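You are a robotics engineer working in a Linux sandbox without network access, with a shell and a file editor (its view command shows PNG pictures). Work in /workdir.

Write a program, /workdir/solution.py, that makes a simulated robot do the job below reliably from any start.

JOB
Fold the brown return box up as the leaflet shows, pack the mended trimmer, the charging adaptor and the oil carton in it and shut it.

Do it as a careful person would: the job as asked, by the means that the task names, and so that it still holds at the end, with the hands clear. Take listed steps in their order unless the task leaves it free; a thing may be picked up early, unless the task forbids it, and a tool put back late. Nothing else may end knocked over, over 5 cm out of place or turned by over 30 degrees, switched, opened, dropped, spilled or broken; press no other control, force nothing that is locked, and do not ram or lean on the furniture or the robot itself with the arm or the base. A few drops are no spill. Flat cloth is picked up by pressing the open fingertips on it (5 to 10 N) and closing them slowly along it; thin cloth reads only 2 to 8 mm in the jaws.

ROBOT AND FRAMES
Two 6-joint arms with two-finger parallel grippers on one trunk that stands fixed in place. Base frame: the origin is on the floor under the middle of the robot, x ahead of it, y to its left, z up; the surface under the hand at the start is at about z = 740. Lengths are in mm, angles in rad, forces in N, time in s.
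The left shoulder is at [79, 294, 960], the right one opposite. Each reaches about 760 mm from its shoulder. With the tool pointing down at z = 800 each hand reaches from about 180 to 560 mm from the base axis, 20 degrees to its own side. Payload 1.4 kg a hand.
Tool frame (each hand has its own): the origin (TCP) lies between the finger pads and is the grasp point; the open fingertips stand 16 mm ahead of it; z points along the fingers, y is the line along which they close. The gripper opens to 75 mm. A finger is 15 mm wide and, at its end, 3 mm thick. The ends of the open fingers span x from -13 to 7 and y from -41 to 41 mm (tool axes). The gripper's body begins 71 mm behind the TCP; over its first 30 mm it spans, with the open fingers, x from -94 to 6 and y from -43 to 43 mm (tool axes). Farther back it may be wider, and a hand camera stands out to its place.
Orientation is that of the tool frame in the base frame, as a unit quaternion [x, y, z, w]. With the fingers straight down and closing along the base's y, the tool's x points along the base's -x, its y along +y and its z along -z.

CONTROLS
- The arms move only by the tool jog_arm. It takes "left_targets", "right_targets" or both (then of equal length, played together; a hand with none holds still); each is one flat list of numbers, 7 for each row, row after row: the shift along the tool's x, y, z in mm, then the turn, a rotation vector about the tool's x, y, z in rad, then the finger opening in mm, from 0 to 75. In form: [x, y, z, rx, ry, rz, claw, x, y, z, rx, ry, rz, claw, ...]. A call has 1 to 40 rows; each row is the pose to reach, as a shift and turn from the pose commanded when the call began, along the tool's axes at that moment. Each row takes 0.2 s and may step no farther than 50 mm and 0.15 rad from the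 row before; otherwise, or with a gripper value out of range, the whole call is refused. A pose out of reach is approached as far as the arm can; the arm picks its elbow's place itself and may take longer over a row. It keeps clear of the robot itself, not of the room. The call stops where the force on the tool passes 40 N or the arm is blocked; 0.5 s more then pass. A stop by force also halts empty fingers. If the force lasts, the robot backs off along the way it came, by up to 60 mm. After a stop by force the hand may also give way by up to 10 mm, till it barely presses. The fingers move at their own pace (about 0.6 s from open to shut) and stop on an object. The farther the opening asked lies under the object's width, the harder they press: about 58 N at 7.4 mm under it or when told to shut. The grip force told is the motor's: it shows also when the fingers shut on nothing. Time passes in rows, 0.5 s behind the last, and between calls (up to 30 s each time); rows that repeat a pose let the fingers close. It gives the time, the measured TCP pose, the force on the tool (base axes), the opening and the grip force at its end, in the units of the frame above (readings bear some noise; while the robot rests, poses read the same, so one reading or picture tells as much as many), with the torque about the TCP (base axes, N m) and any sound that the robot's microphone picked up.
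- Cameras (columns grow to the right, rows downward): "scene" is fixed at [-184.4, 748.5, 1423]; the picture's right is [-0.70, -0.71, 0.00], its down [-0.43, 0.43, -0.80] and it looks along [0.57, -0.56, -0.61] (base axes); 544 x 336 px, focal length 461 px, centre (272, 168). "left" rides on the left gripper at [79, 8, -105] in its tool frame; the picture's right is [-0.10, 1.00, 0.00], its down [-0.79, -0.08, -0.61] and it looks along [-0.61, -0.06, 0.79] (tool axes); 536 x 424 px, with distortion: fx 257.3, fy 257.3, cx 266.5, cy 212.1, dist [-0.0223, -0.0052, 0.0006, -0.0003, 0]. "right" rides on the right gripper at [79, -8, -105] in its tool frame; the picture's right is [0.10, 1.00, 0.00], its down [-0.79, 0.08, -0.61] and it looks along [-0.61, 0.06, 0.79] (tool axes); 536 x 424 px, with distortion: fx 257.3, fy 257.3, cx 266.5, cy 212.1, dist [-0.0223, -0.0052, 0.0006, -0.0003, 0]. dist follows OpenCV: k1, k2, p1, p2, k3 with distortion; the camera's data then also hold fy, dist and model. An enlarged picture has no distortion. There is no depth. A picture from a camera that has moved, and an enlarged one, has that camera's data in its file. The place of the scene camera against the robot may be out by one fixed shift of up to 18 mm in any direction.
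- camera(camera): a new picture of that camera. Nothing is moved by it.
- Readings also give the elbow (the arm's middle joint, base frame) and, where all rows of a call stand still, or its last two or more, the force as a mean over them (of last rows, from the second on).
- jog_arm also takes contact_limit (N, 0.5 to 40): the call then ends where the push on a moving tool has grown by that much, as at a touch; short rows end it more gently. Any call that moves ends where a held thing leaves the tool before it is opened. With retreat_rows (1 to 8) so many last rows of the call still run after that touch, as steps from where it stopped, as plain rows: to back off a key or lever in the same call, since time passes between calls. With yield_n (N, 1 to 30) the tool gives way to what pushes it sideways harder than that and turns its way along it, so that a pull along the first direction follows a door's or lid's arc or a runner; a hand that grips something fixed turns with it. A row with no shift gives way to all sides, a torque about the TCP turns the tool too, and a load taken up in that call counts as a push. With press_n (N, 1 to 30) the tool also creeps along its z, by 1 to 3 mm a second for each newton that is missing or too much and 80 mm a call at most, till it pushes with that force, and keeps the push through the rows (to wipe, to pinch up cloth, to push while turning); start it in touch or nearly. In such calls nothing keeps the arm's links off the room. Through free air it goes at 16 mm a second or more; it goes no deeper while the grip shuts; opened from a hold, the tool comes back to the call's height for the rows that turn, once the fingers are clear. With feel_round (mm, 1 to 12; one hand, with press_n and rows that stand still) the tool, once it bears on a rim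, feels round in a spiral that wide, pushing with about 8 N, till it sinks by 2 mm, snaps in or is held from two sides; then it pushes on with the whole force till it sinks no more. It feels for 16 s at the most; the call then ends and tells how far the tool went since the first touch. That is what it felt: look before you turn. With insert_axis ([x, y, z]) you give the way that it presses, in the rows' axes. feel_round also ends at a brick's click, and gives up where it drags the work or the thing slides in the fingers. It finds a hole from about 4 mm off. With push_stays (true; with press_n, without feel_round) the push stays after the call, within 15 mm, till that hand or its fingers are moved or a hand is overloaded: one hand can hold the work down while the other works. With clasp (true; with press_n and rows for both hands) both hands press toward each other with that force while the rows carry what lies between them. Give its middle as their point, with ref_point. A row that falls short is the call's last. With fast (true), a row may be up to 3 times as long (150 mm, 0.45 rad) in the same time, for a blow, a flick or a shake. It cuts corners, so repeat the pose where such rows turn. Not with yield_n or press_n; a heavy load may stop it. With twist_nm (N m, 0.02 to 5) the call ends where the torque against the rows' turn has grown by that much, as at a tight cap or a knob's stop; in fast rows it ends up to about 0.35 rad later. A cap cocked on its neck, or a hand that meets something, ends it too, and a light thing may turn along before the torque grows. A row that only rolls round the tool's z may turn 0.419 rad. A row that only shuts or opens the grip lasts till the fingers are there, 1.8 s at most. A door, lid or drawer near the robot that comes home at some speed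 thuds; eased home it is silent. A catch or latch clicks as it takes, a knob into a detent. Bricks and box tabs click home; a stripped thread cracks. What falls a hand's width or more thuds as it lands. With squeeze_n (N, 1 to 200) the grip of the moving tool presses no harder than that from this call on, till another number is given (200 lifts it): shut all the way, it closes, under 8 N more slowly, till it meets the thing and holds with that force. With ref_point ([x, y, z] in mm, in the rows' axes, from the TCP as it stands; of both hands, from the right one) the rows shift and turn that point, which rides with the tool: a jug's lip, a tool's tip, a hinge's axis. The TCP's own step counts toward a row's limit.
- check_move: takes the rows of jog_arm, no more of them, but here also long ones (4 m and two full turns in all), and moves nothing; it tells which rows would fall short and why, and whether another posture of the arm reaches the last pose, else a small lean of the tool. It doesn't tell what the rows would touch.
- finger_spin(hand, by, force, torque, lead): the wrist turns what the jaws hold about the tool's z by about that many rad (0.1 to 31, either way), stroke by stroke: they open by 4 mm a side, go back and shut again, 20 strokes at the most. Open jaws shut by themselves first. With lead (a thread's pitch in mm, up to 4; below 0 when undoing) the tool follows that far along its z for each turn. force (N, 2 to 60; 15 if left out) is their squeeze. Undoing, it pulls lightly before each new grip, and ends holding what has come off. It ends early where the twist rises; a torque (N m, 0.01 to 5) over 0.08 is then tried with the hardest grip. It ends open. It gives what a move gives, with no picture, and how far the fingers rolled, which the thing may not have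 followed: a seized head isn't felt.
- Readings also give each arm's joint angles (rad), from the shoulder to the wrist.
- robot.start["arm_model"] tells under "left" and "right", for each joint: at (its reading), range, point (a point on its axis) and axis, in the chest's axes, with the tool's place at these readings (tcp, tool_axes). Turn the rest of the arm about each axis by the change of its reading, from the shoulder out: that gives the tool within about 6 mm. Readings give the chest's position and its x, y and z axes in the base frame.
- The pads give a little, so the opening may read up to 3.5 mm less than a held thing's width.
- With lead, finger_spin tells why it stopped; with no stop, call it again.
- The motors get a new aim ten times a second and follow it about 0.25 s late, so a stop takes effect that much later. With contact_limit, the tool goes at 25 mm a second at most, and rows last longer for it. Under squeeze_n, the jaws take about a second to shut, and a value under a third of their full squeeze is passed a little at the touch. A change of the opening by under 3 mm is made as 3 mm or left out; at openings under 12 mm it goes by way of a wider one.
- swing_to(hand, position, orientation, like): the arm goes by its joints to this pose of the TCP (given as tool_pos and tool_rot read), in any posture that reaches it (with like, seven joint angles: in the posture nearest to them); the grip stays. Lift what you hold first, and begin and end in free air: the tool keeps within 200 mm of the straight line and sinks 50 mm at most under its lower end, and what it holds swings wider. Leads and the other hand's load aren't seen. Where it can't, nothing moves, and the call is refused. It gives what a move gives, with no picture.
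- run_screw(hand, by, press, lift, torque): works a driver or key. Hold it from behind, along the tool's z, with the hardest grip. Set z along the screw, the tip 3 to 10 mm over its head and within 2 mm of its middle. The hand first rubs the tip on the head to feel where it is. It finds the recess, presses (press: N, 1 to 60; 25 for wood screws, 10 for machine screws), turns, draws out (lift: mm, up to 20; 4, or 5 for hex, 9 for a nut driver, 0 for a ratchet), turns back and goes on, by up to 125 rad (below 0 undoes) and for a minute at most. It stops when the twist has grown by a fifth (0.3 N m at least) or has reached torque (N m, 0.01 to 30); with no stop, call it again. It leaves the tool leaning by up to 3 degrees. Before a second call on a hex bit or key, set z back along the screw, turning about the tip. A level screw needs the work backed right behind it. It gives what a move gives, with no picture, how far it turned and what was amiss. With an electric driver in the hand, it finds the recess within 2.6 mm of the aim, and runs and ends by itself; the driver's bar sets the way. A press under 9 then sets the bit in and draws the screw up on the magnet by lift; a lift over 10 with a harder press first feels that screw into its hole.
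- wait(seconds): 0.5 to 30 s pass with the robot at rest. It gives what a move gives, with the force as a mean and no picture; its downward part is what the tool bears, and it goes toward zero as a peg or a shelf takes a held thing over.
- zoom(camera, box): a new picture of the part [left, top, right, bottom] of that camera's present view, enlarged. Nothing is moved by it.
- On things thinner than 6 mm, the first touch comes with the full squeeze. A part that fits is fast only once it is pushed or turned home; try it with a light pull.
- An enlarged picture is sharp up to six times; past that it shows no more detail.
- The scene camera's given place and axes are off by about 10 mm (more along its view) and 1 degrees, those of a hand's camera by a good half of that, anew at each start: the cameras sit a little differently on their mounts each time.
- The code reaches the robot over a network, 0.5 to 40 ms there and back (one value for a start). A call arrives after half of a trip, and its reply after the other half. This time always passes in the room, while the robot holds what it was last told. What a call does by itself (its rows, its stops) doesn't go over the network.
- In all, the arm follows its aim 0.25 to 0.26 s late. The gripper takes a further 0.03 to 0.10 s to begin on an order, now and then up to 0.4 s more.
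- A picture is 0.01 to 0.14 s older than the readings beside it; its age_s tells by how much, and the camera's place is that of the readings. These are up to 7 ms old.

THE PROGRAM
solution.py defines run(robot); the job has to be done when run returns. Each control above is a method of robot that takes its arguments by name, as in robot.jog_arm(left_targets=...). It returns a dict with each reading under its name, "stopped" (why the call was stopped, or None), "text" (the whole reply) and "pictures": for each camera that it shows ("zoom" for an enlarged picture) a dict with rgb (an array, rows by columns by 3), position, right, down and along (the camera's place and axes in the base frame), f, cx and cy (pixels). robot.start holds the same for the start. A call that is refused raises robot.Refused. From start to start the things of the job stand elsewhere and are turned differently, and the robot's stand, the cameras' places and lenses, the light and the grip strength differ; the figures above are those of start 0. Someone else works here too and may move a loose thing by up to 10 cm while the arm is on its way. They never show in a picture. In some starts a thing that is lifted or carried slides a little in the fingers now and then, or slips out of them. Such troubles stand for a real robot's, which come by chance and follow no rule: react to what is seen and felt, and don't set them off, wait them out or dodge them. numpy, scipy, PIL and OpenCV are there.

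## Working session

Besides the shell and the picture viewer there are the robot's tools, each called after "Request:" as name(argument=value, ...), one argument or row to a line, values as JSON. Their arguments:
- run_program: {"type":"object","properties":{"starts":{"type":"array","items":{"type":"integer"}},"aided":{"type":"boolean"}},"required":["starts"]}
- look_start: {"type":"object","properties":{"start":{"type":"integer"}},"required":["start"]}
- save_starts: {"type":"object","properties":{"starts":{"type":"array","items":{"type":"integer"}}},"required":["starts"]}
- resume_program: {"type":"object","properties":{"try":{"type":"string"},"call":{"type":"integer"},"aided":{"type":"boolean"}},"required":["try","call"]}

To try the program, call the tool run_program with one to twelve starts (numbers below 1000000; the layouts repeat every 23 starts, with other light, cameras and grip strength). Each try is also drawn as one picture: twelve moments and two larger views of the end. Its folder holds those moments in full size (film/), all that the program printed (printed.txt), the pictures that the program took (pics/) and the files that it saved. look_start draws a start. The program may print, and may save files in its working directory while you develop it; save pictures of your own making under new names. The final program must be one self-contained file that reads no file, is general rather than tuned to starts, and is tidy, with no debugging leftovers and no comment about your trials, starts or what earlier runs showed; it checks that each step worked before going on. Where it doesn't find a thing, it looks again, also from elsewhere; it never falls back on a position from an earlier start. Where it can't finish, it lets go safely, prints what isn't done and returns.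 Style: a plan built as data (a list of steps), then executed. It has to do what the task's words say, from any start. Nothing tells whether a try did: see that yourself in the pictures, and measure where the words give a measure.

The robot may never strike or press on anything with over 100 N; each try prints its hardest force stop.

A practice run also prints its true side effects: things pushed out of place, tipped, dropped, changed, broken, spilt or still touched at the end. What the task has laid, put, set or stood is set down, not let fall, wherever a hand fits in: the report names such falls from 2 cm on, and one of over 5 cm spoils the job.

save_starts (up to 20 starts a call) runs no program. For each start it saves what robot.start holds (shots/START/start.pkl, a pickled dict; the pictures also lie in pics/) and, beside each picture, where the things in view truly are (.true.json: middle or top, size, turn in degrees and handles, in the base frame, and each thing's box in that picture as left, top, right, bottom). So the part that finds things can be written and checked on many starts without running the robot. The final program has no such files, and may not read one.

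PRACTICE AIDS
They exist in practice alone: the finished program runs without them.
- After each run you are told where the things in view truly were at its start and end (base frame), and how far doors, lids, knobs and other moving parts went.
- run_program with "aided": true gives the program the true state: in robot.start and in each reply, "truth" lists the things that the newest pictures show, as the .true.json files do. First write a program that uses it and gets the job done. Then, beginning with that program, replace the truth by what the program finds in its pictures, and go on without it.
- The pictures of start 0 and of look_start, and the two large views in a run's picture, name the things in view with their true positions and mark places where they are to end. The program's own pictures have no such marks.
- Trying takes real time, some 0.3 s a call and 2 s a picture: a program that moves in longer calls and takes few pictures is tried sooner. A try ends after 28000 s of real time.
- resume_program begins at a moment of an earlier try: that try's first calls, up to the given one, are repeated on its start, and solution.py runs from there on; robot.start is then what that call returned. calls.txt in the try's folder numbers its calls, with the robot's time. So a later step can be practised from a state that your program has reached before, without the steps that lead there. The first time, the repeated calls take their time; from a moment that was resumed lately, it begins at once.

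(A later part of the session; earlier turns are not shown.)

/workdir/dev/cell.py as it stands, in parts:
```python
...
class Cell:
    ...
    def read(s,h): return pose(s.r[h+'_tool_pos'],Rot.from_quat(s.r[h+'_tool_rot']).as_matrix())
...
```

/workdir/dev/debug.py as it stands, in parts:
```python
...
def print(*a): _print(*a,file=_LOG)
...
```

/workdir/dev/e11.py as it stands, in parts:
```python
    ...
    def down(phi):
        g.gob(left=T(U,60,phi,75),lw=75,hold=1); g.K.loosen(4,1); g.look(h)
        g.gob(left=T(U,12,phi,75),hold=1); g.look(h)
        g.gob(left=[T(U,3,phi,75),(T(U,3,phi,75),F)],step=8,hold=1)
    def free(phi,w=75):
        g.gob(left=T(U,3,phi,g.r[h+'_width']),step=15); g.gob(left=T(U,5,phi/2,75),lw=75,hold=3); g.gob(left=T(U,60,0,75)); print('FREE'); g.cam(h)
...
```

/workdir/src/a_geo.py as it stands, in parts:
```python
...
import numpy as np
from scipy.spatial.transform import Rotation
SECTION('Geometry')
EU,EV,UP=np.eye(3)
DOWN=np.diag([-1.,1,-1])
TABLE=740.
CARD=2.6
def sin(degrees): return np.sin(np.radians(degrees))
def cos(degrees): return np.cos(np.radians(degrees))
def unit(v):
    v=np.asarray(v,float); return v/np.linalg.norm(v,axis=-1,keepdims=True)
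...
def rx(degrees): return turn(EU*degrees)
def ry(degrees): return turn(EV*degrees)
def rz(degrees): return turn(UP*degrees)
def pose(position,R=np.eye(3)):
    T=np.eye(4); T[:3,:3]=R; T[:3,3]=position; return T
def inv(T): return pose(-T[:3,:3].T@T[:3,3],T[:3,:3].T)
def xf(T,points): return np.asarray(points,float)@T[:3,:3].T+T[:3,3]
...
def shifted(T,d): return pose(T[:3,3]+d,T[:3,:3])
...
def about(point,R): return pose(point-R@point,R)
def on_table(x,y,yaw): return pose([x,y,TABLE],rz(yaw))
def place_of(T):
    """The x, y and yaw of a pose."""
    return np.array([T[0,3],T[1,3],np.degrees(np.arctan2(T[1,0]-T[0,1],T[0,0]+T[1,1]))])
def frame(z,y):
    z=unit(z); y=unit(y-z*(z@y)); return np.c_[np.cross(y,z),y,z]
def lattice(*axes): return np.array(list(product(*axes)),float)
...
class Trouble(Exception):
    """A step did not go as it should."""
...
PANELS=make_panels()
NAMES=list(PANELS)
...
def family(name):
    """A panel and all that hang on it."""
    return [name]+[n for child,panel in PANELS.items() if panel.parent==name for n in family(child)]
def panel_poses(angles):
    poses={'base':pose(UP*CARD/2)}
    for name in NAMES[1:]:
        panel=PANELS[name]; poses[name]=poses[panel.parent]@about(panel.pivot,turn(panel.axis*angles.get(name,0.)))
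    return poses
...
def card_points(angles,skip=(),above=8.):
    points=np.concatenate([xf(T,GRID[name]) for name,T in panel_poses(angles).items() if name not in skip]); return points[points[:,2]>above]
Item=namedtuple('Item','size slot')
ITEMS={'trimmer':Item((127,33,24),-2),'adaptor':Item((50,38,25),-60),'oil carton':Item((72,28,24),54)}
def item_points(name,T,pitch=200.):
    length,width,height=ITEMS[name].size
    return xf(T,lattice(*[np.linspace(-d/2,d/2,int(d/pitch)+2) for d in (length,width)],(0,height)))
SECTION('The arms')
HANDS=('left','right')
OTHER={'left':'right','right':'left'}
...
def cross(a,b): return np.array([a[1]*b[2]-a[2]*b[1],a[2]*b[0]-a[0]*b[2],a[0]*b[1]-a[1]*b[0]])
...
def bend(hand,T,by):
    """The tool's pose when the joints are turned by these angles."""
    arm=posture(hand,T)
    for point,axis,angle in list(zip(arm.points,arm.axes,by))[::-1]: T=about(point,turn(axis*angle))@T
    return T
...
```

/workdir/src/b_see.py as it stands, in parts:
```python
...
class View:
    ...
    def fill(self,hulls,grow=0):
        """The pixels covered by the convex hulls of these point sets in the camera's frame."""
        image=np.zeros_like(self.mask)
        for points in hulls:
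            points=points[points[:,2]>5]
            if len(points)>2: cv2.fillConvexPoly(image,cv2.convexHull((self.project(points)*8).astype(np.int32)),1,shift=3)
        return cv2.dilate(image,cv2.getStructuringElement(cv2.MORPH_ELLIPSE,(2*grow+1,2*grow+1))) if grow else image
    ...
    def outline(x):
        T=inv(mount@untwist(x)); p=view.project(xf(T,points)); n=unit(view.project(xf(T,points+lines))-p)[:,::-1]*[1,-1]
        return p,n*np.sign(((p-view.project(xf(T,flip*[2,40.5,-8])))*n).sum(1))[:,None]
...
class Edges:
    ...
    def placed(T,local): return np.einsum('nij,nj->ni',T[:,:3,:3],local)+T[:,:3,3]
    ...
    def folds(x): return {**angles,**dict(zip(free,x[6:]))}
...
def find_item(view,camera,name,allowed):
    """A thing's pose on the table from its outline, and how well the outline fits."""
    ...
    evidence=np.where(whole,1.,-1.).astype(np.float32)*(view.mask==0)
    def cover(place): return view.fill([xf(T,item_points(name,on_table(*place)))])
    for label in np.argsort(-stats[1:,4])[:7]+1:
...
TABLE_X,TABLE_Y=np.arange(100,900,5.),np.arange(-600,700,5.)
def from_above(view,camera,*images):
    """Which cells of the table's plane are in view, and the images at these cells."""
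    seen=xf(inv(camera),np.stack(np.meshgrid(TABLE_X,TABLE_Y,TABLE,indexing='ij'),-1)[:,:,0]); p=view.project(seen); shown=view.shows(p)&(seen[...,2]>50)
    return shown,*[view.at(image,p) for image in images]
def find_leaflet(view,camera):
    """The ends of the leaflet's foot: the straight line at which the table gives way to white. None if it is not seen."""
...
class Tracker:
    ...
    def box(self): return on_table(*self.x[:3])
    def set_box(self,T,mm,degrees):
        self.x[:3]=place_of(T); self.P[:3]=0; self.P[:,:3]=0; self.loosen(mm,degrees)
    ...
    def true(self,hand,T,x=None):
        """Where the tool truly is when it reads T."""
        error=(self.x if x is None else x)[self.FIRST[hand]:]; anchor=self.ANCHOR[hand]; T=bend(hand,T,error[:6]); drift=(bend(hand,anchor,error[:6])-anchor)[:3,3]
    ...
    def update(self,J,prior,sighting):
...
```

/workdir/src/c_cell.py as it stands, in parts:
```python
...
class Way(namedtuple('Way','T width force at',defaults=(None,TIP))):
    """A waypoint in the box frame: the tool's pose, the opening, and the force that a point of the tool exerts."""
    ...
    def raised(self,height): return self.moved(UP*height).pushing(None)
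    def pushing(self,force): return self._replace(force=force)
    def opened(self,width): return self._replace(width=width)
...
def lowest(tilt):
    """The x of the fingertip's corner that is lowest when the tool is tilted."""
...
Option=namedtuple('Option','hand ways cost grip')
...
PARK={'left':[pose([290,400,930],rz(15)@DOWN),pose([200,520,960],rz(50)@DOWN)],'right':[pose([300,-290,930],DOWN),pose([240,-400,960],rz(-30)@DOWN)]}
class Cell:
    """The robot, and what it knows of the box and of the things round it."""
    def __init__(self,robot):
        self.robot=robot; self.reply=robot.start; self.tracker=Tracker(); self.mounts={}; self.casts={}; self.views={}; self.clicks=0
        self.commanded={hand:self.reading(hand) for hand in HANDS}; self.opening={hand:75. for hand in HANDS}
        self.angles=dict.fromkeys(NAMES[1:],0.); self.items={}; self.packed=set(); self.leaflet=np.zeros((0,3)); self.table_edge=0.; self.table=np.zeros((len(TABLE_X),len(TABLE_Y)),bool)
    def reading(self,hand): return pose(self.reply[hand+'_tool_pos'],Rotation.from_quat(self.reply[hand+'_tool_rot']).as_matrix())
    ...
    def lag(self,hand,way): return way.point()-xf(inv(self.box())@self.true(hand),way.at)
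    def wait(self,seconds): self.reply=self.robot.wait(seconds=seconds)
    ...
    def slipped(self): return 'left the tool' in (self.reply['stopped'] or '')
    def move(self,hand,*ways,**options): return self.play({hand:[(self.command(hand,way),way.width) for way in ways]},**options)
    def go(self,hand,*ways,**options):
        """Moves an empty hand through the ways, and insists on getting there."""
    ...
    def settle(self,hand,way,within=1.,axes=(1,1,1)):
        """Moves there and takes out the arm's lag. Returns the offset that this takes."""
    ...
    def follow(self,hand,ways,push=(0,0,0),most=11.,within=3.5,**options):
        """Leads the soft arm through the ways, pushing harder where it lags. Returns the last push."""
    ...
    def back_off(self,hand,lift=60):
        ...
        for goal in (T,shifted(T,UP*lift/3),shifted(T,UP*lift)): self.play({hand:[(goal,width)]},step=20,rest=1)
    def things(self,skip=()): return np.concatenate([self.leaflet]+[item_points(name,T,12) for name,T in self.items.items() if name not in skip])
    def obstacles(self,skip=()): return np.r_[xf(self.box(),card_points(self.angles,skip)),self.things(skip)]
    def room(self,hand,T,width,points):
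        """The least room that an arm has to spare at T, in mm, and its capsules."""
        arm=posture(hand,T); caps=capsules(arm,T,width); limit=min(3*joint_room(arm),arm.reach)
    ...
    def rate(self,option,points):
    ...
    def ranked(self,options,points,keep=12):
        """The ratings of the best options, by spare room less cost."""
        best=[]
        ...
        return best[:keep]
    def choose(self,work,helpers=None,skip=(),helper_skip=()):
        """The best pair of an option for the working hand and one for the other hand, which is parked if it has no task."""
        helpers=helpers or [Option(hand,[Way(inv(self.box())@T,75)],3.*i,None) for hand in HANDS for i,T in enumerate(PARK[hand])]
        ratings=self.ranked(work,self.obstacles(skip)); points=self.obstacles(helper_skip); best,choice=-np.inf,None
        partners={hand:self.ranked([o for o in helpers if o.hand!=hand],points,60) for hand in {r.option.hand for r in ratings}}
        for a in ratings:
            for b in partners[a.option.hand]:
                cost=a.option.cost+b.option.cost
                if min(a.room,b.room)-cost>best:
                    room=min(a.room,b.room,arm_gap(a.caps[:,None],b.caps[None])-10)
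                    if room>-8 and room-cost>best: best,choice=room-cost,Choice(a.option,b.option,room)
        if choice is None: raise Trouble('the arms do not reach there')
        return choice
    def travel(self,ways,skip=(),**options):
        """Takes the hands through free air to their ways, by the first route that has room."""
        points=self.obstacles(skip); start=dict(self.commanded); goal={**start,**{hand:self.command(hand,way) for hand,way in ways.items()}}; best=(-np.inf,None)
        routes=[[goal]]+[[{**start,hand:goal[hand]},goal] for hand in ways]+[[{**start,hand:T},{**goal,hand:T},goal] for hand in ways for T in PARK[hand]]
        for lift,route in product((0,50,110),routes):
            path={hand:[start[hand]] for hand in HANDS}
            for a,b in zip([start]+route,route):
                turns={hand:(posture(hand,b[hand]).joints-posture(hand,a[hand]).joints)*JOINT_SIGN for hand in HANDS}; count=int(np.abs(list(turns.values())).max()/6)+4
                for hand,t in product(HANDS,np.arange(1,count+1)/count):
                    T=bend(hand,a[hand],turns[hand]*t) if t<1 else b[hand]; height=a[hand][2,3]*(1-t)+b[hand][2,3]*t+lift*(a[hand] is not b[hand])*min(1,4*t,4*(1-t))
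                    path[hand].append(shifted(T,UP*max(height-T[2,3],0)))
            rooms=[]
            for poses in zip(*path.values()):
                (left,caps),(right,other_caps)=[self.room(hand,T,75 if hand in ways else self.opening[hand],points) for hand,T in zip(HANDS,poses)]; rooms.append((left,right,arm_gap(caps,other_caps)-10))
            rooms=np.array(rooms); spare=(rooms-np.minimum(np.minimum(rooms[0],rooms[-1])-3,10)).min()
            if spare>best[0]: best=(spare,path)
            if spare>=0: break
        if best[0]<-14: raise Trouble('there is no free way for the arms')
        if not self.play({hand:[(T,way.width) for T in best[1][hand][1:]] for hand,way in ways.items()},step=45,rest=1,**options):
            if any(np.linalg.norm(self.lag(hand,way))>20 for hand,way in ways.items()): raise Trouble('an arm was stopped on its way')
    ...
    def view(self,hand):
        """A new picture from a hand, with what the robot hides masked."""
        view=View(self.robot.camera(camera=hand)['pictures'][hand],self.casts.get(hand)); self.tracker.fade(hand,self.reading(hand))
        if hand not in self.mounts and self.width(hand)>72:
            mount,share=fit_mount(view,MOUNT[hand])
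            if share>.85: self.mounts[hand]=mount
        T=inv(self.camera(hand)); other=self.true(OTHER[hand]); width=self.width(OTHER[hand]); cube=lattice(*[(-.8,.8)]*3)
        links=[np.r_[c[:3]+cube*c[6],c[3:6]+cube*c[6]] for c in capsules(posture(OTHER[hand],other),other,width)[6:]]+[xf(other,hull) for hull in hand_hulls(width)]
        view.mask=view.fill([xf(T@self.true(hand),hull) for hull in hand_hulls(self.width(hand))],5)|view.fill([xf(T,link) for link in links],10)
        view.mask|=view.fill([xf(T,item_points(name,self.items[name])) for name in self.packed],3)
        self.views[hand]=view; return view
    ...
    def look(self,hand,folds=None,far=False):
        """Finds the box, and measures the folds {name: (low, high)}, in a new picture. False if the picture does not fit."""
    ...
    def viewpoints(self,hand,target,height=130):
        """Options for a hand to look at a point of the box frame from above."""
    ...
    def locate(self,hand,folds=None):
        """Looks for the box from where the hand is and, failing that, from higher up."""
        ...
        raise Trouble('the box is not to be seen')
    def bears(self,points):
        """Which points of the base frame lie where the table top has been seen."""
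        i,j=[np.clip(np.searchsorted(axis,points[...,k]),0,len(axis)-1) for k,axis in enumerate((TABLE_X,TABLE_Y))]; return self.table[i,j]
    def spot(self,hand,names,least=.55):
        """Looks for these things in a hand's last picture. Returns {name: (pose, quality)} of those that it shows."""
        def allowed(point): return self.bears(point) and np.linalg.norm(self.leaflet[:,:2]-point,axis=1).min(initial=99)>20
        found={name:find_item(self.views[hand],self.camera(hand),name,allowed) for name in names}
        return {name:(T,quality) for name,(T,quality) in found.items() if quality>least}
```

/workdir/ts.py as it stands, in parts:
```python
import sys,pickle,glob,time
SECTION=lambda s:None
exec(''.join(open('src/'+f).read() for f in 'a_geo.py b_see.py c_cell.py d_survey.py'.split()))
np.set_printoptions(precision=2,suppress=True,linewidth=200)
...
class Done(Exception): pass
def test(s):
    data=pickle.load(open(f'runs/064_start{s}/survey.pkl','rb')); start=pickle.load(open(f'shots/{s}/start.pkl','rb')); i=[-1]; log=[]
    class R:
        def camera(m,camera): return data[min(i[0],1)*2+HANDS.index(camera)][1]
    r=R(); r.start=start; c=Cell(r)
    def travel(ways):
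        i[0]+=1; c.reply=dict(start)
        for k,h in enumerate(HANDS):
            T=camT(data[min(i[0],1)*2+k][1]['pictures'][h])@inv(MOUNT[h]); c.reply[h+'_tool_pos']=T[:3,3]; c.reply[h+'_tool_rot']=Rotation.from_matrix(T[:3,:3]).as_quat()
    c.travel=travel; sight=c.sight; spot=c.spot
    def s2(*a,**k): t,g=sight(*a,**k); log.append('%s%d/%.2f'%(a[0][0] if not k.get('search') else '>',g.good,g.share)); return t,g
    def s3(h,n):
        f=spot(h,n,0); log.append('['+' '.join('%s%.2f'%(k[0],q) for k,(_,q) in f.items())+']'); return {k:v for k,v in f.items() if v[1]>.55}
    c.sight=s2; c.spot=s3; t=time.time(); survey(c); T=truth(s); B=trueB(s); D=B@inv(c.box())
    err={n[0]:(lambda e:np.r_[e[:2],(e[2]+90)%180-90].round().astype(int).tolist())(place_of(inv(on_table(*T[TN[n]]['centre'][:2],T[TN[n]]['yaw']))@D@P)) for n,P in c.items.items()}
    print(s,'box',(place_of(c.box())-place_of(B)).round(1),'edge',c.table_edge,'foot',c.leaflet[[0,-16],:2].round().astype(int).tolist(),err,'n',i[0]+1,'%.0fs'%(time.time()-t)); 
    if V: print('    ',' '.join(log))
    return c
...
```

```bash
cd /workdir; python3 - <<'E'
import re
s=open('src/a_geo.py').read()
s=s.replace("""Item=namedtuple('Item','size slot')
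ITEMS={'trimmer':Item((127,33,24),-2),'adaptor':Item((50,38,25),-60),'oil carton':Item((72,28,24),54)}
def item_points(name,T,pitch=200.):
    length,width,height=ITEMS[name].size
    return xf(T,lattice(*[np.linspace(-d/2,d/2,int(d/pitch)+2) for d in (length,width)],(0,height)))
""","""Item=namedtuple('Item','size chamfer pins slot')
ITEMS={'trimmer':Item((127,33,24),7,0,-2),'adaptor':Item((50,38,25),1,18,-60),'oil carton':Item((72,28,24),0,0,54)}
def item_corners(name,T):
    half=np.divide(ITEMS[name].size,2); signs=lattice(*[(-1,1)]*3)
    return xf(T,np.concatenate([signs*(half-ITEMS[name].chamfer*(1-axis)) for axis in np.eye(3)])+UP*half[2])
def item_points(name,T):
    length,width,height=ITEMS[name].size
    return xf(T,lattice(*[np.linspace(-d/2,d/2,int(d/12)+2) for d in (length+2*ITEMS[name].pins,width)],(0,height)))
""")
open('src/a_geo.py','w').write(s)
s=open('src/b_see.py').read()
s=s.replace("item_points(name,on_table(*place))","item_corners(name,on_table(*place))")
open('src/b_see.py','w').write(s)
s=open('src/c_cell.py').read()
s=s.replace("self.items={}; self.packed=set(); self.leaflet=np.zeros((0,3));","self.items={}; self.packed={}; self.leaflet=np.zeros((0,3));")
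s=s.replace("""    def things(self,skip=()): return np.concatenate([self.leaflet]+[item_points(name,T,12) for name,T in self.items.items() if name not in skip])
""","""    def things(self,skip=()):
        items={**self.items,**{name:self.box()@T for name,T in self.packed.items()}}
        return np.concatenate([self.leaflet]+[item_points(name,T) for name,T in items.items() if name not in skip])
""")
s=s.replace("view.fill([xf(T,item_points(name,self.items[name])) for name in self.packed],3)","view.fill([item_corners(name,T@self.box()@spot) for name,spot in self.packed.items()],3)")
s=s.replace("""        view.mask|=view.fill([item_corners(name,T@self.box()@spot) for name,spot in self.packed.items()],3)
""","")
s=s[:s.index("    def bears(self")]+'''    def bears(self,points):
        """Which points of the base frame lie where the table top has been seen."""
        i,j=[np.clip(np.searchsorted(axis,points[...,k]),0,len(axis)-1) for k,axis in enumerate((TABLE_X,TABLE_Y))]; return self.table[i,j]
    def before_leaflet(self,points):
        """How far points of the base frame lie in front of the plane of the leaflet."""
        start,top,end=self.leaflet[[0,15,-16]]; return (points-start)@unit(np.cross(top-start,end-start))
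    def spot(self,view,camera,name):
        """A thing's pose in a picture, and the quality of the fit."""
        return find_item(view,camera,name,lambda point:self.bears(point) and self.before_leaflet(np.r_[point,TABLE])>-10)
    def supposing(self,place,**angles):
        """A copy to plan with, in which the box lies elsewhere or is folded otherwise."""
        other=copy.copy(self); other.tracker=copy.deepcopy(self.tracker); other.tracker.x[:3]=place; other.angles={**self.angles,**angles}
        return other
'''
open('src/c_cell.py','w').write(s)
E
cat > src/d_survey.py <<'E'
SECTION('Finding the things')
SURVEY=((300,195,1000,0),(410,170,1010,24),(270,150,1010,-10),(350,260,1030,12),(330,120,1000,6))
FOUND=.62
def map_table(cell,shots):
    """Takes the table top, its near edge and the leaflet from the pictures. False while they do not show the leaflet."""
    top=np.zeros_like(cell.table); edges=[]; feet=[foot for foot in (find_leaflet(*shot) for shot in shots) if foot is not None]
    for view,camera in shots:
        shown,table,card=from_above(view,camera,view.table,view.card>.5); green=cv2.morphologyEx((shown&table).astype(np.uint8),cv2.MORPH_OPEN,np.ones((5,5),np.uint8))>0
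        top|=green; first=green.argmax(0); columns=np.arange(len(first))
        edges+=list(TABLE_X[first[green.any(0)&(first>3)&shown[first-4,columns]&~card[first-2,columns]&(np.abs(TABLE_Y-50)<300)]])
    if not feet or not top.any(): return False
    start,end=min(feet,key=lambda foot:foot[1,1]-foot[0,1]); back=np.r_[unit(end-start)[::-1]*[1,-1]*.5,1]
    cell.leaflet=np.array([(*point,TABLE)+back*height for point in np.linspace(start,end,25) for height in range(0,271,18)])
    nearest=TABLE_X[top.any(1).argmax()]; edges=[x for x in edges if x<nearest+35]; cell.table_edge=np.median(edges) if len(edges)>25 else nearest
    cell.table=cv2.fillConvexPoly(top.astype(np.uint8),cv2.convexHull(np.argwhere(top)[:,::-1]),1)>0
    return True
def survey(cell):
    """Finds the blank, the table top, the leaflet and the things to pack."""
    shots=[]; mapped=False
    for count,(x,y,z,tilt) in enumerate(SURVEY,1):
        cell.travel({hand:Way(inv(cell.box())@pose([x,side*y,z],DOWN@ry(-tilt)),75) for hand,side in zip(HANDS,(1,-1))})
        for hand in HANDS:
            if not shots: cell.tracker.set_box(on_table(420,130,15),15,3)
            if cell.look(hand,far=not shots): shots.append((cell.views[hand],cell.camera(hand)))
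        mapped=count>1 and map_table(cell,shots)
        if mapped:
            found={name:max((cell.spot(*shot,name) for shot in shots),key=lambda fit:fit[1]) for name in ITEMS}
            cell.items={name:T for name,(T,quality) in found.items() if quality>FOUND}
            if len(cell.items)==len(ITEMS) and len(cell.mounts)==2 and (cell.table_edge>220 or count>2): return
    if not mapped: raise Trouble('the %s is not to be seen'%('leaflet' if shots else 'blank'))
def find(cell,name):
    """Looks for a thing where it was last seen, then over the rest of the table."""
    last=[cell.items.pop(name)[:3,3]] if name in cell.items else []
    for point in last+[cell.box()[:3,3]]+[(x,y,TABLE) for y in (-170,-330,0) for x in (cell.table_edge+110,cell.table_edge+290)]:
        try: choice=cell.choose([o for hand in HANDS for o in cell.viewpoints(hand,xf(inv(cell.box()),point))])
        except Trouble: continue
        hand=choice.work.hand; cell.travel({hand:choice.work.ways[0],OTHER[hand]:choice.helper.ways[0]}); cell.look(hand)
        T,quality=cell.spot(cell.views[hand],cell.camera(hand),name)
        if quality>FOUND:
            cell.items[name]=T; return
    raise Trouble('the %s is not to be seen'%name)
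E
cat > src/e_move.py <<'E'
SECTION('Holding and sliding the box')
HOME=np.array([415,125,4.])
def press_force(lean,most=17.):
    """The hardest push on the table that a hand leaning this much can make without sliding."""
    return min(most,6.8/sin(max(lean,1)))
def holds(points,press=15.):
    """Options for holding the blank down at one of these points with the open fingertips."""
    options=[]
    for hand,(i,point),yaw,lean in product(HANDS,enumerate(points),range(-150,181,30),(0,20,-20,36,-36)):
        at=(lowest(lean),0,16); way=Way(placed([*point,CARD+.4],rz(yaw)@DOWN@ry(-lean),at),75,-UP*press_force(abs(lean),press),at)
        options.append(Option(hand,[way,way.raised(85)],i*.7+abs(lean)*.12,(point,yaw,lean)))
    return options
def hold_down(cell,hand,way):
    cell.go(hand,way.raised(8),step=30); cell.move(hand,way.raised(0),way,step=8,rest=1)
def let_up(cell,hand,way):
    cell.move(hand,way.raised(0),step=15); cell.go(hand,way.raised(85))
def near(a,b,mm,degrees):
    d=place_of(inv(a)@b); return np.hypot(*d[:2])<mm and abs(d[2])<degrees
def plan_slide(cell,goal):
    D=inv(cell.box())@goal; points=[(0,20),(0,-20),(-30,0),(0,60)]*(not cell.packed)+[(0,175),(0,220),(-25,200)]
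    options=[o._replace(ways=o.ways+[way._replace(T=D@way.T) for way in o.ways]) for o in holds(points,10)]
    return cell.choose(options,[o for o in cell.parked() if cell.rate(o,cell.supposing(place_of(goal)).obstacles()).room>0],skip=NAMES[1:])
def slide(cell,goal):
    """Draws the box over the table with two fingertips."""
    for _ in range(4):
        if near(cell.box(),goal,9,2.5): return
        for part in (1,.5,.25):
            stop=on_table(*place_of(cell.box())*(1-part)+place_of(goal)*part); choice=attempt(plan_slide,cell,stop)
            if choice and choice.spare>0: break
        if not choice: raise Trouble('the box is out of reach')
        hand,(hold,above,*_)=choice.work[:2]; start=cell.box(); cell.travel({hand:above,OTHER[hand]:choice.helper.ways[0]}); cell.locate(hand)
        if not near(cell.box(),start,20,6): continue
        hold_down(cell,hand,hold); start=cell.box(); grip=inv(cell.true(hand))@start; aim=stop
        for _ in range(3):
            moved=cell.move(hand,hold._replace(T=inv(start)@aim@hold.T),step=10,swivel=2.3,rest=2); now=on_table(*place_of(cell.true(hand)@grip))
            if not moved or near(now,stop,4,1.5) or not near(now,stop,30,10): break
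            aim=stop@inv(now)@aim
        cell.tracker.set_box(now,3+.05*np.linalg.norm((now-start)[:3,3]),1.5); let_up(cell,hand,hold); cell.locate(hand)
def clearance(cell,T):
    """The room between the box, if it lay at T, and the loose things and the leaflet."""
    card=xf(T,card_points(cell.angles,above=-9)); things=[item_points(name,spot) for name,spot in cell.items.items()]
    return min([cell.before_leaflet(card).min()+12]+[cdist(card[:,:2],points[:,:2]).min() for points in things])
def can_slide(cell,goal):
    start=place_of(cell.box()); least=min(clearance(cell,cell.box())-1,14)
    if xf(goal,lattice((-90,90),(-80,80),[0]))[:,0].min()<cell.table_edge or xf(goal,220*EV)[0]<cell.table_edge+40 or clearance(cell,goal)<22: return False
    return all(clearance(cell,on_table(*start*(1-t)+place_of(goal)*t))>least for t in (.1,.25,.5,.75))
def attempt(plan,*arguments):
    try: return plan(*arguments)
    except Trouble: return None
def merit(choices): return min(min(c.spare,8)-c.work.cost-c.helper.cost for c in choices) if choices else -np.inf
def best_place(cell,plan,good,home):
    """The merit of the best place for the box that it can be slid to, and that place. Places near home come first."""
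    now=place_of(cell.box()); home=np.r_[np.clip(home[0],cell.table_edge+125,cell.leaflet[0,0]+500),home[1:]]; scale=np.array([1,1.5,.3])
    places=home+lattice(range(-120,121,20),range(-90,91,30),range(-24,33,8)); tried=[]; best=(-np.inf,None)
    order=np.linalg.norm((places-home)/scale,axis=1)+.25*np.linalg.norm((places-now)/scale,axis=1)
    for place in places[np.argsort(order)]:
        if len(tried)>=30 or best[0]>=good+3-len(tried)/4: break
        if any(np.linalg.norm((place-other)/scale)<15+1.2*len(tried) for other in tried) or not can_slide(cell,on_table(*place)): continue
        tried.append(place); value=merit(attempt(plan,cell.supposing(place)))
        if value>best[0]: best=value,on_table(*place)
    return best
def arrange(cell,plan,good=-4.,home=HOME):
    """Makes a plan, after sliding the box and clearing things away if the arms have too little room."""
    for turn in range(5):
        choices=attempt(plan,cell)
        if merit(choices)>=good-2*turn: break
        value,goal=best_place(cell,plan,good,home); in_way=max(cell.items,key=lambda name:cell.items[name][1,3],default=None)
        if max(value,merit(choices))<good-3 and in_way and cell.items[in_way][1,3]>-190:
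            bare=cell.supposing(place_of(cell.box())); bare.items={}
            if best_place(bare,plan,good,home)[0]>max(value,merit(choices))+3:
                set_aside(cell,in_way); continue
        if value<merit(choices)+2 or goal is None: break
        slide(cell,goal)
    else: choices=attempt(plan,cell)
    if not choices: raise Trouble('the arms find no room for it')
    return choices
SECTION('Carrying the things')
def grasps(cell,name,goals):
    """Options for taking a thing by its sides and setting it down at one of the (pose in the box frame, cost) goals."""
    T=inv(cell.box())@cell.items[name]; options=[]
    for hand,flip,tilt,roll,(goal,cost) in product(HANDS,(0,180),range(-42,43,7),(0,9,-9,18,-18),goals):
        G=pose([0,0,5+16*cos(tilt)],rz(flip)@DOWN@ry(tilt)); width=ITEMS[name].size[1]
        pick=Way(T@shifted(about(12*UP,rx(roll))@G,UP*30*sin(abs(roll))),width+30); put=Way(goal@G,width+10)
        options.append(Option(hand,[pick,put,pick.raised(80),put.raised(80)],abs(tilt)*.2+abs(roll)*.8+cost,(goal,flip,tilt,roll)))
    return options
def plan_carry(cell,name,goals):
    options=grasps(cell,name,goals); points=cell.obstacles([name]); picks={}
    for option in options:
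        key=option.hand,option.grip[1:]
        if key not in picks: picks[key]=cell.rate(option._replace(ways=option.ways[::2]),points).room>-8
    return [cell.choose([o for o in options if picks[o.hand,o.grip[1:]]],skip=[name])]
def holding(cell,hand,name):
    _,width,height=ITEMS[name].size; return min(width,height)-5<cell.width(hand)<width+4
def take(cell,name,choice):
    """Goes to a thing, aims anew and grips it. False if it has moved so far that a new plan is needed."""
    hand,(pick,_,over,_)=choice.work[:2]; planned=cell.items[name]; grip=inv(planned)@cell.box()@pick.T
    cell.travel({hand:over.opened(75),OTHER[hand]:choice.helper.ways[0]})
    for height in (80,38):
        T,quality=cell.spot(cell.view(hand),cell.camera(hand),name)
        if quality<FOUND-.15:
            find(cell,name); return False
        T=T@pose([0,0,0],rz(180*(abs(place_of(inv(planned)@T)[2])>90))); cell.items[name]=T
        if not near(planned,T,25,12): return False
        pick=pick._replace(T=inv(cell.box())@T@grip); offset=cell.settle(hand,pick.raised(38).opened(75),1.5)
    pick=pick.moved(offset); cell.move(hand,pick.raised(36),pick,step=10,rest=1)
    if cell.lag(hand,pick.moved(-offset))[2]>-8: cell.move(hand,pick.opened(0),rest=6,squeeze_n=24)
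    if holding(cell,hand,name): return True
    cell.back_off(hand); find(cell,name); return False
def carry(cell,name,choice,height):
    """Takes a thing to its goal at this height and sets it down. False if it did not get there."""
    if not take(cell,name,choice): return False
    hand=choice.work.hand; goal=choice.work.grip[0]; put=choice.work.ways[1].opened(0); lifted=Way(inv(cell.box())@cell.true(hand),0).raised(height)
    start=cell.items.pop(name)
    try:
        cell.move(hand,lifted,step=15,rest=1)
        if holding(cell,hand,name): cell.travel({hand:put.raised(height)},step=25,hang=height)
        if holding(cell,hand,name): cell.look(hand)
        if holding(cell,hand,name): put=put.moved(cell.settle(hand,put.raised(height),1.5))
        arrived=holding(cell,hand,name)
        if arrived: cell.move(hand,put.raised(6),step=12); cell.move(hand,put.raised(-2),step=4,rest=2)
    except Trouble:
        arrived=False
        if holding(cell,hand,name): cell.move(hand,lifted,lifted.raised(-height-2),step=12,rest=2)
    below=cell.true(hand)[:3,3]; cell.items[name]=cell.box()@goal if arrived else on_table(*below[:2],place_of(start)[2])
    if arrived: cell.move(hand,put.raised(-1).opened(choice.work.ways[1].width),rest=3); cell.go(hand,choice.work.ways[3],step=20)
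    else: cell.back_off(hand)
    T,quality=cell.spot(cell.view(hand),cell.camera(hand),name)
    if quality>FOUND-.15: cell.items[name]=T
    elif not arrived: find(cell,name)
    return arrived
def set_aside(cell,name):
    """Puts a thing on a free part of the table that is out of the box's way and within easy reach."""
    for _ in range(4):
        others=np.r_[cell.things([name]),xf(cell.box(),card_points(cell.angles,above=-9))]; goals=[]; now=cell.items[name]
        for x,y,yaw in product(range(280,541,40),(-230,-280,-330,-380),(0,90)):
            T=on_table(x,y,yaw); points=item_points(name,T); room=cdist(points[:,:2],others[:,:2]).min()
            if room>35 and cell.bears(points-[20,30,0]).all() and cell.before_leaflet(points).min()>20:
                goals.append((inv(cell.box())@T,max(60-room,0)*.2+np.linalg.norm((T-now)[:3,3])*.01+abs(x-400)*.02+yaw*.02))
        choice,=plan_carry(cell,name,sorted(goals,key=lambda goal:goal[1])[:5])
        if carry(cell,name,choice,38): return
    raise Trouble('the %s cannot be moved'%name)
def in_box(cell,name):
    points=item_corners(name,inv(cell.box())@cell.items[name]); return (np.abs(points[:,:2])<(104,88)).all()
def pack(cell,name):
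    """Lays a thing in its place in the box."""
    goals=[(pose([ITEMS[name].slot,2,CARD],rz(yaw)),0.) for yaw in (90,-90)]
    def plan(cell): return plan_carry(cell,name,goals)
    if name in cell.packed: return
    if name not in cell.items: find(cell,name)
    for _ in range(6):
        if in_box(cell,name):
            cell.packed[name]=shifted(inv(cell.box())@cell.items.pop(name),UP*CARD); return
        if merit(attempt(plan,cell))<-8 and best_place(cell,plan,-4,PACKING)[0]<-8: set_aside(cell,name)
        choice,=arrange(cell,plan,-6,PACKING); carry(cell,name,choice,72)
    raise Trouble('the %s is not in the box'%name)
E
cat > src/f_fold.py <<'E'
SECTION('Creasing a panel')
SOFT,KEEP=10.5,.645
def peak_for(rest):
    """How far a crease has to be bent so that it springs back to this angle."""
    return rest/KEEP+SOFT
Crease=namedtuple('Crease','point out reach spots')
CREASES={'far':Crease(101.5*EU,EU,51.5,(0,30,-30,60,-60)),'near':Crease(-101.5*EU,-EU,51.5,(0,30,-30,60,-60)),
    'inner':Crease(-144.4*EV,-EV,48.8,(0,20,-20)),'flap':Crease(301*EV,EV,42.3,(0,30,-30,60,-60)),
    'far wing':Crease(97.5*EU,EU,42.5,(225,205,250)),'near wing':Crease(-97.5*EU,-EU,42.5,(225,205,250))}
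def on_crease(crease,along): return crease.point+np.abs(np.cross(UP,crease.out))*along
def pinch_way(crease,grip,roll,width,inset,height=CARD+.4,press=None):
    """The jaws across a crease, the inner fingertip inset from it, the tool rolled in."""
    along,side,tilt,_=grip; R=frame(crease.out*sin(roll)-UP*cos(roll),side*crease.out)@ry(-tilt); at=(lowest(tilt),-side*width/2,16)
    return Way(placed(on_crease(crease,along)-crease.out*inset+UP*height,R,at),width,None if press is None else -UP*press,at)
def plan_pinch(cell,name):
    crease=CREASES[name]; options=[]
    for hand,along,side,tilt,most in product(HANDS,crease.spots,(1,-1),(0,12,-12,24,-24,34,-34),(44,35,28)):
        grip=(along,side,tilt,most); press=press_force(most)
        poses=[(most,4,0,3,press),(most,crease.reach,-4,3,press),(-2.5,crease.reach+15,9,3,17),(-2.5,75,15,75)]+[(30,40,48,3,13),(0,75,40,3,13)]*(name not in ('inner','flap'))
        options.append(Option(hand,[pinch_way(crease,grip,*p) for p in poses],abs(tilt)*.4+crease.spots.index(along)*.5+(44-most)*.9,grip))
    return [cell.choose(options,skip=family(name))]
class Pinch:
    """One hand astride a crease whose inner panel lies on the table."""
    def __init__(self,cell,name):
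        self.cell,self.name,self.crease=cell,name,CREASES[name]; choice,=arrange(cell,lambda cell:plan_pinch(cell,name))
        self.option,self.spare=choice.work,choice.spare; self.hand,self.grip=choice.work.hand,choice.work.grip; self.tilt,self.most=self.grip[2:]
        cell.travel({self.hand:self.way(0,75,15,75),OTHER[self.hand]:choice.helper.ways[0]}); self.measure(self.angle()-30,self.angle()+30)
    def way(self,*arguments,**options): return pinch_way(self.crease,self.grip,*arguments,**options)
    def angle(self): return self.cell.angles[self.name]
    def measure(self,low,high): self.cell.locate(self.hand,{self.name:(max(low,-2),min(high,125))})
    def has_room(self): return self.cell.rate(self.option,self.cell.obstacles(family(self.name))).room>min(self.spare-3,-3)
    def dip(self,width,more=0.):
        """The roll at which the outer fingertip is on the table while the inner one is on the card."""
        return -(np.degrees(CARD/width)+more)/cos(self.tilt)
    def press(self,roll,most=17.): return press_force(np.degrees(np.arccos(cos(roll)*cos(self.tilt*.8))),most)
    def land(self,width,inset,dip,press=17.):
        cell,hand=self.cell,self.hand; cell.go(hand,self.way(dip,width,inset,65)); cell.go(hand,self.way(dip,width,inset,14),rest=1); before=cell.box(); cell.look(hand)
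        if not near(before,cell.box(),14,5): raise Trouble('the box has moved')
        offset=cell.settle(hand,self.way(dip,width,inset,11),axes=(1,1,0))
        cell.move(hand,self.way(dip,width,inset).moved(offset),self.way(dip,width,inset,press=press).moved(offset),step=8,rest=1)
    def take_edge(self):
        """Pinches the flat panel between its crease and its edge. Returns how far past the crease the inner fingertip stands."""
        cell,hand,reach=self.cell,self.hand,self.crease.reach
        for more in (.4,-.5,1.5,2.8):
            dip=self.dip(reach,more); self.land(reach+15,9,self.dip(reach+15,more),12)
            cell.move(hand,self.way(dip,reach+7,8,press=12),self.way(dip,reach-1.5,0,press=12),rest=4,squeeze_n=18)
            pressed=self.way(dip,reach-1,0,press=self.press(0,23)); cell.move(hand,pressed.opened(reach-1.5),rest=1); cell.move(hand,pressed.opened(reach-8),rest=4,squeeze_n=12)
            if cell.width(hand)>reach-4.5: return max(reach-.5-cell.width(hand),0)
            cell.move(hand,self.way(0,reach-6,0,press=6).opened(reach-4),self.way(0,reach-6,0,14),self.way(0,reach+15,9,20),step=14)
        raise Trouble('the %s panel slips from the fingers'%self.name)
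    def take_raised(self,inset):
        """Pinches a panel that stands up a little; if it slides into the jaws, they clamp it. Returns the inset."""
        cell,hand=self.cell,self.hand; span=self.crease.reach*cos(self.angle())+inset; self.land(span+12,inset+1.5,self.dip(span))
        cell.move(hand,self.way(self.dip(span),span-1,inset,press=17).opened(0),rest=7,squeeze_n=11)
        if cell.width(hand)>=span-8 or self.angle()<=25: return inset
        cell.move(hand,self.way(0,CARD,1.3,press=8).opened(0),rest=7,squeeze_n=55); return 1.3
    def roll_up(self):
        """Bends the panel up by rolling the hand over the crease."""
        cell,hand=self.cell,self.hand; start=self.angle(); rolls=np.arange(self.most,0,-2.5)[::-1]
        if start<9: out,inset,jaws,most=self.take_edge(),0.,self.crease.reach-10,23
        else: out,inset,jaws,most=0.,self.take_raised(np.interp(start,(12,32),(-1,1.5))),0.,17
        width=cell.width(hand)
        def roll(rolls,**options):
            ways=[self.way(r,width,inset-out*cos(r),CARD+.4+out*sin(r),self.press(r,most)*(1 if width>8 else .5)).opened(jaws) for r in rolls]
            return cell.move(hand,*ways,swivel=4.6,**options) and cell.width(hand)>jaws+1
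        if roll(rolls[rolls<24]) and roll(rolls[rolls>=24],squeeze_n=10) if start<9 else roll(rolls): cell.wait(3)
        width=cell.width(hand); wide=min(max(self.crease.reach+10,width+8),75); inset=max(inset,0)
        back=[self.way(self.most*(1-k),width+4+k*(wide-width-4),inset,press=8) for k in np.linspace(0,1,8)]
        if cell.reply['stopped'] or not cell.move(hand,*back,self.way(0,wide,inset,9),step=14,swivel=7): cell.back_off(hand)
        cell.go(hand,self.way(0,75,15,75),rest=1); self.measure(start-8,start+55)
    def over(self,angle,inset):
        """The outer fingertip on the panel at this angle, the inner one holding the blank down."""
        most=min(self.most,38.); r=inset*(.62 if most>33 else .53)
        if angle<=92+most:
            roll=np.interp(angle,(85,85+most),(0,most)); width=inset*cos(roll)+self.crease.reach*cos(angle-roll)+CARD/2
        else:
            roll=min(np.degrees(np.arctan2(r*sin(angle)-CARD/2*(cos(angle)+1),inset+r*cos(angle)+CARD/2*sin(angle))),most)
            width=(inset*sin(angle)+CARD/2*(1+cos(angle)))/sin(angle-roll)
        return self.way(roll,min(width,75),inset,press=.9*self.press(roll,15))
    def press_over(self,peak):
        """Bends a standing panel over by shutting the jaws on it. False if they could not span it for the whole bend."""
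        cell,hand,reach,start=self.cell,self.hand,self.crease.reach,self.angle(); inset=min(reach+7,69-max(reach*cos(start),0))
        ways=[self.over(angle,inset) for angle in np.arange(peak if inset>=reach else min(peak,132),start-4,-4.)[::-1]]; self.land(75,inset,self.dip(75))
        if cell.move(hand,*ways,step=7,swivel=4.6,rest=2,squeeze_n=25): cell.wait(4)
        if cell.reply['stopped'] or not cell.move(hand,*ways[::-1],self.way(0,75,inset,8),step=9,swivel=5.7): cell.back_off(hand)
        cell.go(hand,self.way(0,75,inset,65),self.way(0,75,15,75)); self.measure(start-8,start+55); return inset>=reach
def fold_up(cell,name,least,wanted=0.,peak=0.):
    """Creases a panel till it stands at the wanted angle or, if none is given, at the least."""
    pinch=None; weak=0
    for _ in range(12):
        if not (pinch and pinch.has_room()): pinch=Pinch(cell,name)
        before=pinch.angle()
        if before>=max(wanted-3,least) or weak>=2: break
        if before<min(50,least) or not wanted: pinch.roll_up()
        else:
            if pinch.press_over(peak): peak=min(peak+max(wanted-pinch.angle(),0)/KEEP*.8,173)
            weak+=pinch.angle()<before+2
    if cell.angles[name]<least: raise Trouble('the %s panel does not stay up'%name)
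def fold_sides(cell):
    """Stands both sides up, first the one that is easier to reach."""
    for name in sorted(('far','near'),key=lambda name:-merit(attempt(plan_pinch,cell,name))):
        if cell.angles[name]<74: fold_up(cell,name,68,79,141)
SECTION('The ears')
def finger_edges(sign):
    d=np.arange(0,46,3.); return np.concatenate([np.c_[x+0*d,sign*y+0*d,-d] for x in (7,-4-.75*d) for y in (0,3+.15*d)])
def ear_way(ear,grip,angle):
    """The inner finger behind the ear at this angle, the outer one backing the side wall."""
    side,tilt,roll,lean=grip; su,sv=np.sign(PANELS[ear].outline.mean(0)); eu,ev=su*EU,sv*EV; R=frame(eu*sin(roll)-UP*cos(roll),side*eu)@ry(tilt)
    radial,normal=ev*cos(angle)-eu*sin(angle),eu*cos(angle)+ev*sin(angle); back=101.5+CARD/2+np.interp(angle,(100,125),(lean+8,2)); width=30.
    for _ in range(3):
        z=19-width/2*sin(roll)
        inner,outer=[p[p[:,2]+at<max(47,at+4)] for p,at in ((finger_edges(-side)@R.T,z),(finger_edges(side)@R.T,z+width*sin(roll)))]
        lead=inner[(inner@(normal+ev*(angle<20))).argmin()]
        tip=eu*(101.5+np.interp(angle,(0,35,60,100),(lean,-6,-6,0)))+ev*83.2+radial*(44-lead@radial)+normal*(CARD/2-(inner@normal).min())+UP*z
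        width=float(np.clip((back-(outer@eu).min()-tip@eu)/cos(roll),0,75))
    at=(0,-side*width/2,16); force=-np.interp(angle,(0,15,145),(0,1,3.6))*normal*[np.interp(angle,(100,125),(1,0)),1,1]
    return Way(placed(tip,R,at),width,force,at)
def plan_ear(cell,ear):
    wall=PANELS[ear].parent; su,sv=np.sign(PANELS[ear].outline.mean(0)); options=[]
    for hand,side,tilt,roll in product(HANDS,(1,-1),(0,12,-12,24,-24,34,-34),(0,10,-10,20)):
        grip=(side,tilt,roll,48*cos(cell.angles[wall])); ways=[ear_way(ear,grip,angle) for angle in (-14,80,145)]
        edges=finger_edges(1)@ways[0].T[:3,:3].T; ahead=-sv*edges[:,1]; slant=ahead[edges[:,2]<25].max()-ahead[::16].max()
        options.append(Option(hand,ways+[ways[0].raised(55)],slant*1.5+abs(tilt)*.1+abs(roll)*.4,grip))
    spots=[(u,v) for v in ((-30,-115,-165) if sv>0 else (30,115,190,-165)) for u in (0,-su*40)]
    return [cell.choose(options,holds(spots),skip=(ear,wall))]
def fold_ear(cell,ear,wanted=86.):
    """Turns an ear in while the other hand holds the blank down."""
    if cell.angles[ear]>wanted-7: return
    (work,helper,_),=arrange(cell,lambda cell:plan_ear(cell,ear)); hand,grip=work.hand,work.grip; hold,above=helper.ways
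    wall=PANELS[ear].parent; out=np.sign(PANELS[ear].outline.mean(0))[0]*EU; peak=peak_for(wanted); planned=cell.box()
    def measure(): cell.locate(hand,{ear:(-6,120),wall:(cell.angles[wall]-4,cell.angles[wall]+8)})
    cell.travel({hand:work.ways[-1],helper.hand:above}); cell.locate(helper.hand)
    if not near(planned,cell.box(),20,6): raise Trouble('the box has moved')
    hold_down(cell,helper.hand,hold); measure()
    for _ in range(3):
        if cell.angles[ear]>wanted-7: break
        start=cell.angles[ear]-14; first=ear_way(ear,grip,start).raised(0); cell.go(hand,first.raised(55))
        cell.move(hand,first.moved(cell.settle(hand,first.raised(40),2)),step=15); ways=[ear_way(ear,grip,angle) for angle in np.arange(peak,start,-9)[::-1]]
        if not cell.move(hand,*ways,step=10,rest=22,squeeze_n=60) and not cell.slipped(): raise Trouble('the hand is blocked at the %s'%ear)
        wide=Way(shifted(ways[-1].T,out*(6-(75-ways[-1].width)/2)),75); cell.move(hand,wide,step=5,rest=2); cell.go(hand,wide.raised(60),step=20,rest=1); measure()
        if cell.angles[ear]>55: peak=min(peak+(wanted-cell.angles[ear])/KEEP*.8,168)
    let_up(cell,helper.hand,hold)
    if cell.angles[ear]<wanted-12: raise Trouble('the %s does not stay in'%ear)
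SECTION('The front wall')
WEDGE=np.array([(x,k*np.interp(d,(0,28,42),(3,7.5,13.2)),16-d) for d in range(0,31) for x in (7,-4-.75*d) for k in (1,-1)])
HEM=('front','top','inner','near front ear','far front ear')
FLOOR=[(0,25),(0,45),(-30,35),(30,35),(0,60)]
def towards(degrees): return np.array([cos(degrees),sin(degrees)])
def sweep_ways(grip,start,peak=145.):
    """The shut fingers carry the inner wall's edge up, then push its face over."""
    along,R=grip; crease=CREASES['inner']; plane=np.array([crease.out,UP]); P=WEDGE@R.T@plane.T; low=(P[:4,1]+.05*P[:4,0]).argmin(); P=P-P[low]
    def hinge(d): return 57.7*towards(np.interp(d,(14,40,85,115,145),(0,6,8,8,0)))+[-57.7,CARD/2]
    def corner(d): return hinge(d)+crease.reach*towards(d)+CARD/2*towards(d-90)
    def way(p,force=None): return Way(placed(on_crease(crease,along)+p@plane,R,WEDGE[low]),0.,None if force is None else force@plane,WEDGE[low])
    def tip(d):
        normal=towards(d-90); p=corner(d)-[sunk[:,0].min(),depth]
        return p if depth<4 or d<60 or ((p+P[:4]-hinge(d))@normal).min()>CARD/2 else corner(d)-depth*towards(d)-sunk[(sunk@normal).argmin()]
    depth=min(corner(start)[1],13.); sunk=P[P[:,1]<depth+1.4]; clear=np.array([max(corner(start)[0]-P[:56,0].min(),tip(start)[0])+7,tip(start)[1]])
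    ways=[way(np.array([clear[0],max(60,corner(start)[1]+25)])),way(clear+[0,7]),way(clear,np.array([0,-2.*(depth<4)]))]
    for d in np.linspace(start,peak,int((peak-start)/13)+2):
        squeeze=5 if depth<4 else np.interp(d,(40,80),(3,0)); ways.append(way(tip(d),towards(d+90)*np.interp(d-start,(0,15,120),(-1.5*(depth<4),1,3))-towards(d)*squeeze))
    return ways
def plan_sweep(cell):
    options=[]
    for hand,along,yaw,lean,tilt in product(HANDS,(0,20,-20),(90,-90,0,45,-45),(0,10,-10,18),(0,14,-14,28,-28)):
        grip=(along,rx(lean)@ry(-tilt)@rz(yaw-90)@DOWN); ways=sweep_ways(grip,15)
        options.append(Option(hand,[ways[i] for i in (3,-1,len(ways)//2+1,0)],abs(tilt)*.15+abs(lean-10)*.2+(yaw%90)*.1+abs(along)*.05,grip))
    return [cell.choose(options,holds(FLOOR),skip=('inner',))]
def crease_inner_wall(cell):
    """Creases the inner wall square to the front wall while that still lies flat."""
    if cell.angles['inner']>70: return
    if cell.angles['inner']<10.5: fold_up(cell,'inner',10.5)
    (work,helper,_),=arrange(cell,plan_sweep); hand=work.hand; hold,above=helper.ways; start=cell.angles['inner']
    cell.travel({hand:work.ways[-1].raised(20).opened(75),helper.hand:above}); cell.locate(helper.hand); hold_down(cell,helper.hand,hold); cell.locate(hand,{'inner':(start-6,start+6)})
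    ways=sweep_ways(work.grip,cell.angles['inner']); cell.go(hand,ways[0],rest=2,squeeze_n=55)
    cell.follow(hand,ways[2:],cell.follow(hand,ways[1:2],within=1.5),step=10); cell.wait(4); free=ways[-1].raised(0)
    cell.move(hand,free.moved([0,-15,25]),free.moved([0,-45,50]),ways[0].raised(20),step=15); cell.go(hand,ways[0].raised(20).opened(75),rest=3)
    let_up(cell,helper.hand,hold); cell.locate(hand,{'inner':(0,120)})
    if cell.angles['inner']<=70: raise Trouble('the inner wall does not stay up')
def astride(grip,point,lean,width=0.,finger=1):
    """The jaws across the front wall, the rear (1) or front (-1) fingertip at (v, z), the tool leaning to the front."""
    u,side,tilt=grip; R=frame(EV*sin(lean)-UP*cos(lean),side*EV)@ry(-tilt); at=(lowest(tilt),finger*side*width/2,16)
    return Way(placed([u,*point],R,at),width,None,at)
def wall_stroke(grip,start,lean=42.):
    """The front finger scoops the front wall up, the rear one then rolls the inner wall down over the ears."""
    def crease(front,top): return 51*towards(180-front)+6.7*towards(180-front-top)+[-86.7,CARD/2]
    def tip(front):
        face=max(front,90-lean); return np.maximum(crease(front,0)-12*towards(180-face)+CARD/2*towards(270-face),[-999,2])
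    first=np.maximum(tip(start)+8*towards(180+lean),[-999,2]) if start>15 else np.array([-160,2.])
    ways=[astride(grip,p,lean,75,-1) for p in (first+65*towards(90+lean*(start>15)),first)]
    for front in np.linspace(start,88,int((88-start)/13)+2): ways.append(astride(grip,tip(front),np.interp(front,(62,88),(lean,35)),np.interp(front,(62,88),(75,46)),-1))
    for d in range(0,76,15):
        p=crease(90,np.interp(d,(0,75),(8,30)))+41*towards(-d)+CARD/2*towards(90-d); roll=np.interp(d,(0,45,75),(25,8,0)); ways.append(astride(grip,p,roll,(p[0]+88)/cos(roll)))
    return ways
def rim_way(grip,height,press=None):
    """The shut fingertips on the rim of the double wall."""
    u,yaw,lean=grip; return Way(placed([u,-80.5,height],ry(np.sign(u)*lean)@rz(yaw)@DOWN),0.,None if press is None else -UP*press)
def plan_wall(cell):
    strokes,rims=[],[]
    for hand,u,tilt in product(HANDS,(55,-55,35,-35),(12,24,34)):
        grip=(u,-np.sign(u),tilt); ways=wall_stroke(grip,cell.angles['front']); strokes.append(Option(hand,ways[:2]+ways[:1:-3][::-1],abs(tilt-24)*.1+abs(abs(u)-55)*.05,grip))
    for hand,u,yaw,lean in product(HANDS,(60,-60,80,-80),range(-150,181,30),(0,10)):
        grip=(u,yaw,lean); rims.append(Option(hand,[rim_way(grip,57.5,28),rim_way(grip,120)],lean*.3+3*abs(cos(yaw)),grip))
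    ratings=cell.ranked(strokes,cell.obstacles(HEM),24); ends=[r.option._replace(ways=r.option.ways[-1:],cost=r.option.cost+max(8-r.room,0)) for r in ratings]
    lock=cell.choose(ends,rims,HEM,HEM); stroke=[r.option for r in ratings if (r.option.hand,r.option.grip)==(lock.work.hand,lock.work.grip)]
    return [cell.choose(stroke,holds(FLOOR),skip=HEM),lock._replace(work=stroke[0])]
def lock_front_wall(cell):
    """Stands the front wall up, rolls the inner wall down over the ears and presses its tabs home."""
    if cell.angles['top']>=85: return
    (work,helper,_),lock=arrange(cell,plan_wall,-8); hand,other,grip,rim=work.hand,helper.hand,work.grip,lock.helper.grip; hold,above=helper.ways
    cell.travel({hand:work.ways[0].raised(20),other:above}); cell.locate(other,{'front':(0,70),'inner':(60,130),'top':(0,40)}); hold_down(cell,other,hold); cell.locate(hand)
    ways=wall_stroke(grip,cell.angles['front']); cell.go(hand,ways[0]); push=cell.follow(hand,ways[1:],most=15,step=10,swivel=4.6,squeeze_n=55)
    last=astride(grip,(-78.5,20),0,10.); cell.move(hand,last.opened(3).pushing(push*.5),rest=5); pinched=5<cell.width(hand)<13
    if not pinched: raise Trouble('the inner wall does not roll down')
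    cell.follow(hand,[last],push*.5); folds=dict(cell.angles); cell.angles.update(front=90,top=54,inner=124,near=88,far=88,**dict.fromkeys(HEM[3:],90)); cell.clicks=0
    try:
        let_up(cell,other,hold); cell.travel({other:rim_way(rim,120).opened(75)}); cell.look(other); cell.go(other,rim_way(rim,100),rest=2,squeeze_n=55)
        push=cell.follow(other,[rim_way(rim,66)],within=1.)*(1,1,0)
        for force in (6,12,17,22,26,29,32,35):
            way=rim_way(rim,57.5-force*.12,force); cell.move(other,way.pushing(way.force+push),step=5,rest=6)
            if cell.clicks>=2 or cell.lag(other,way)[2]>22: break
        cell.move(other,rim_way(rim,62),step=8); cell.go(other,rim_way(rim,120).opened(75)); cell.move(hand,last.opened(30),rest=2); cell.go(hand,last.opened(30).raised(80))
    finally: cell.angles.update(front=50,top=10,inner=100,near=folds['near'],far=folds['far'])
    if cell.clicks: cell.angles.update(front=90,top=88,inner=92,near=89,far=89)
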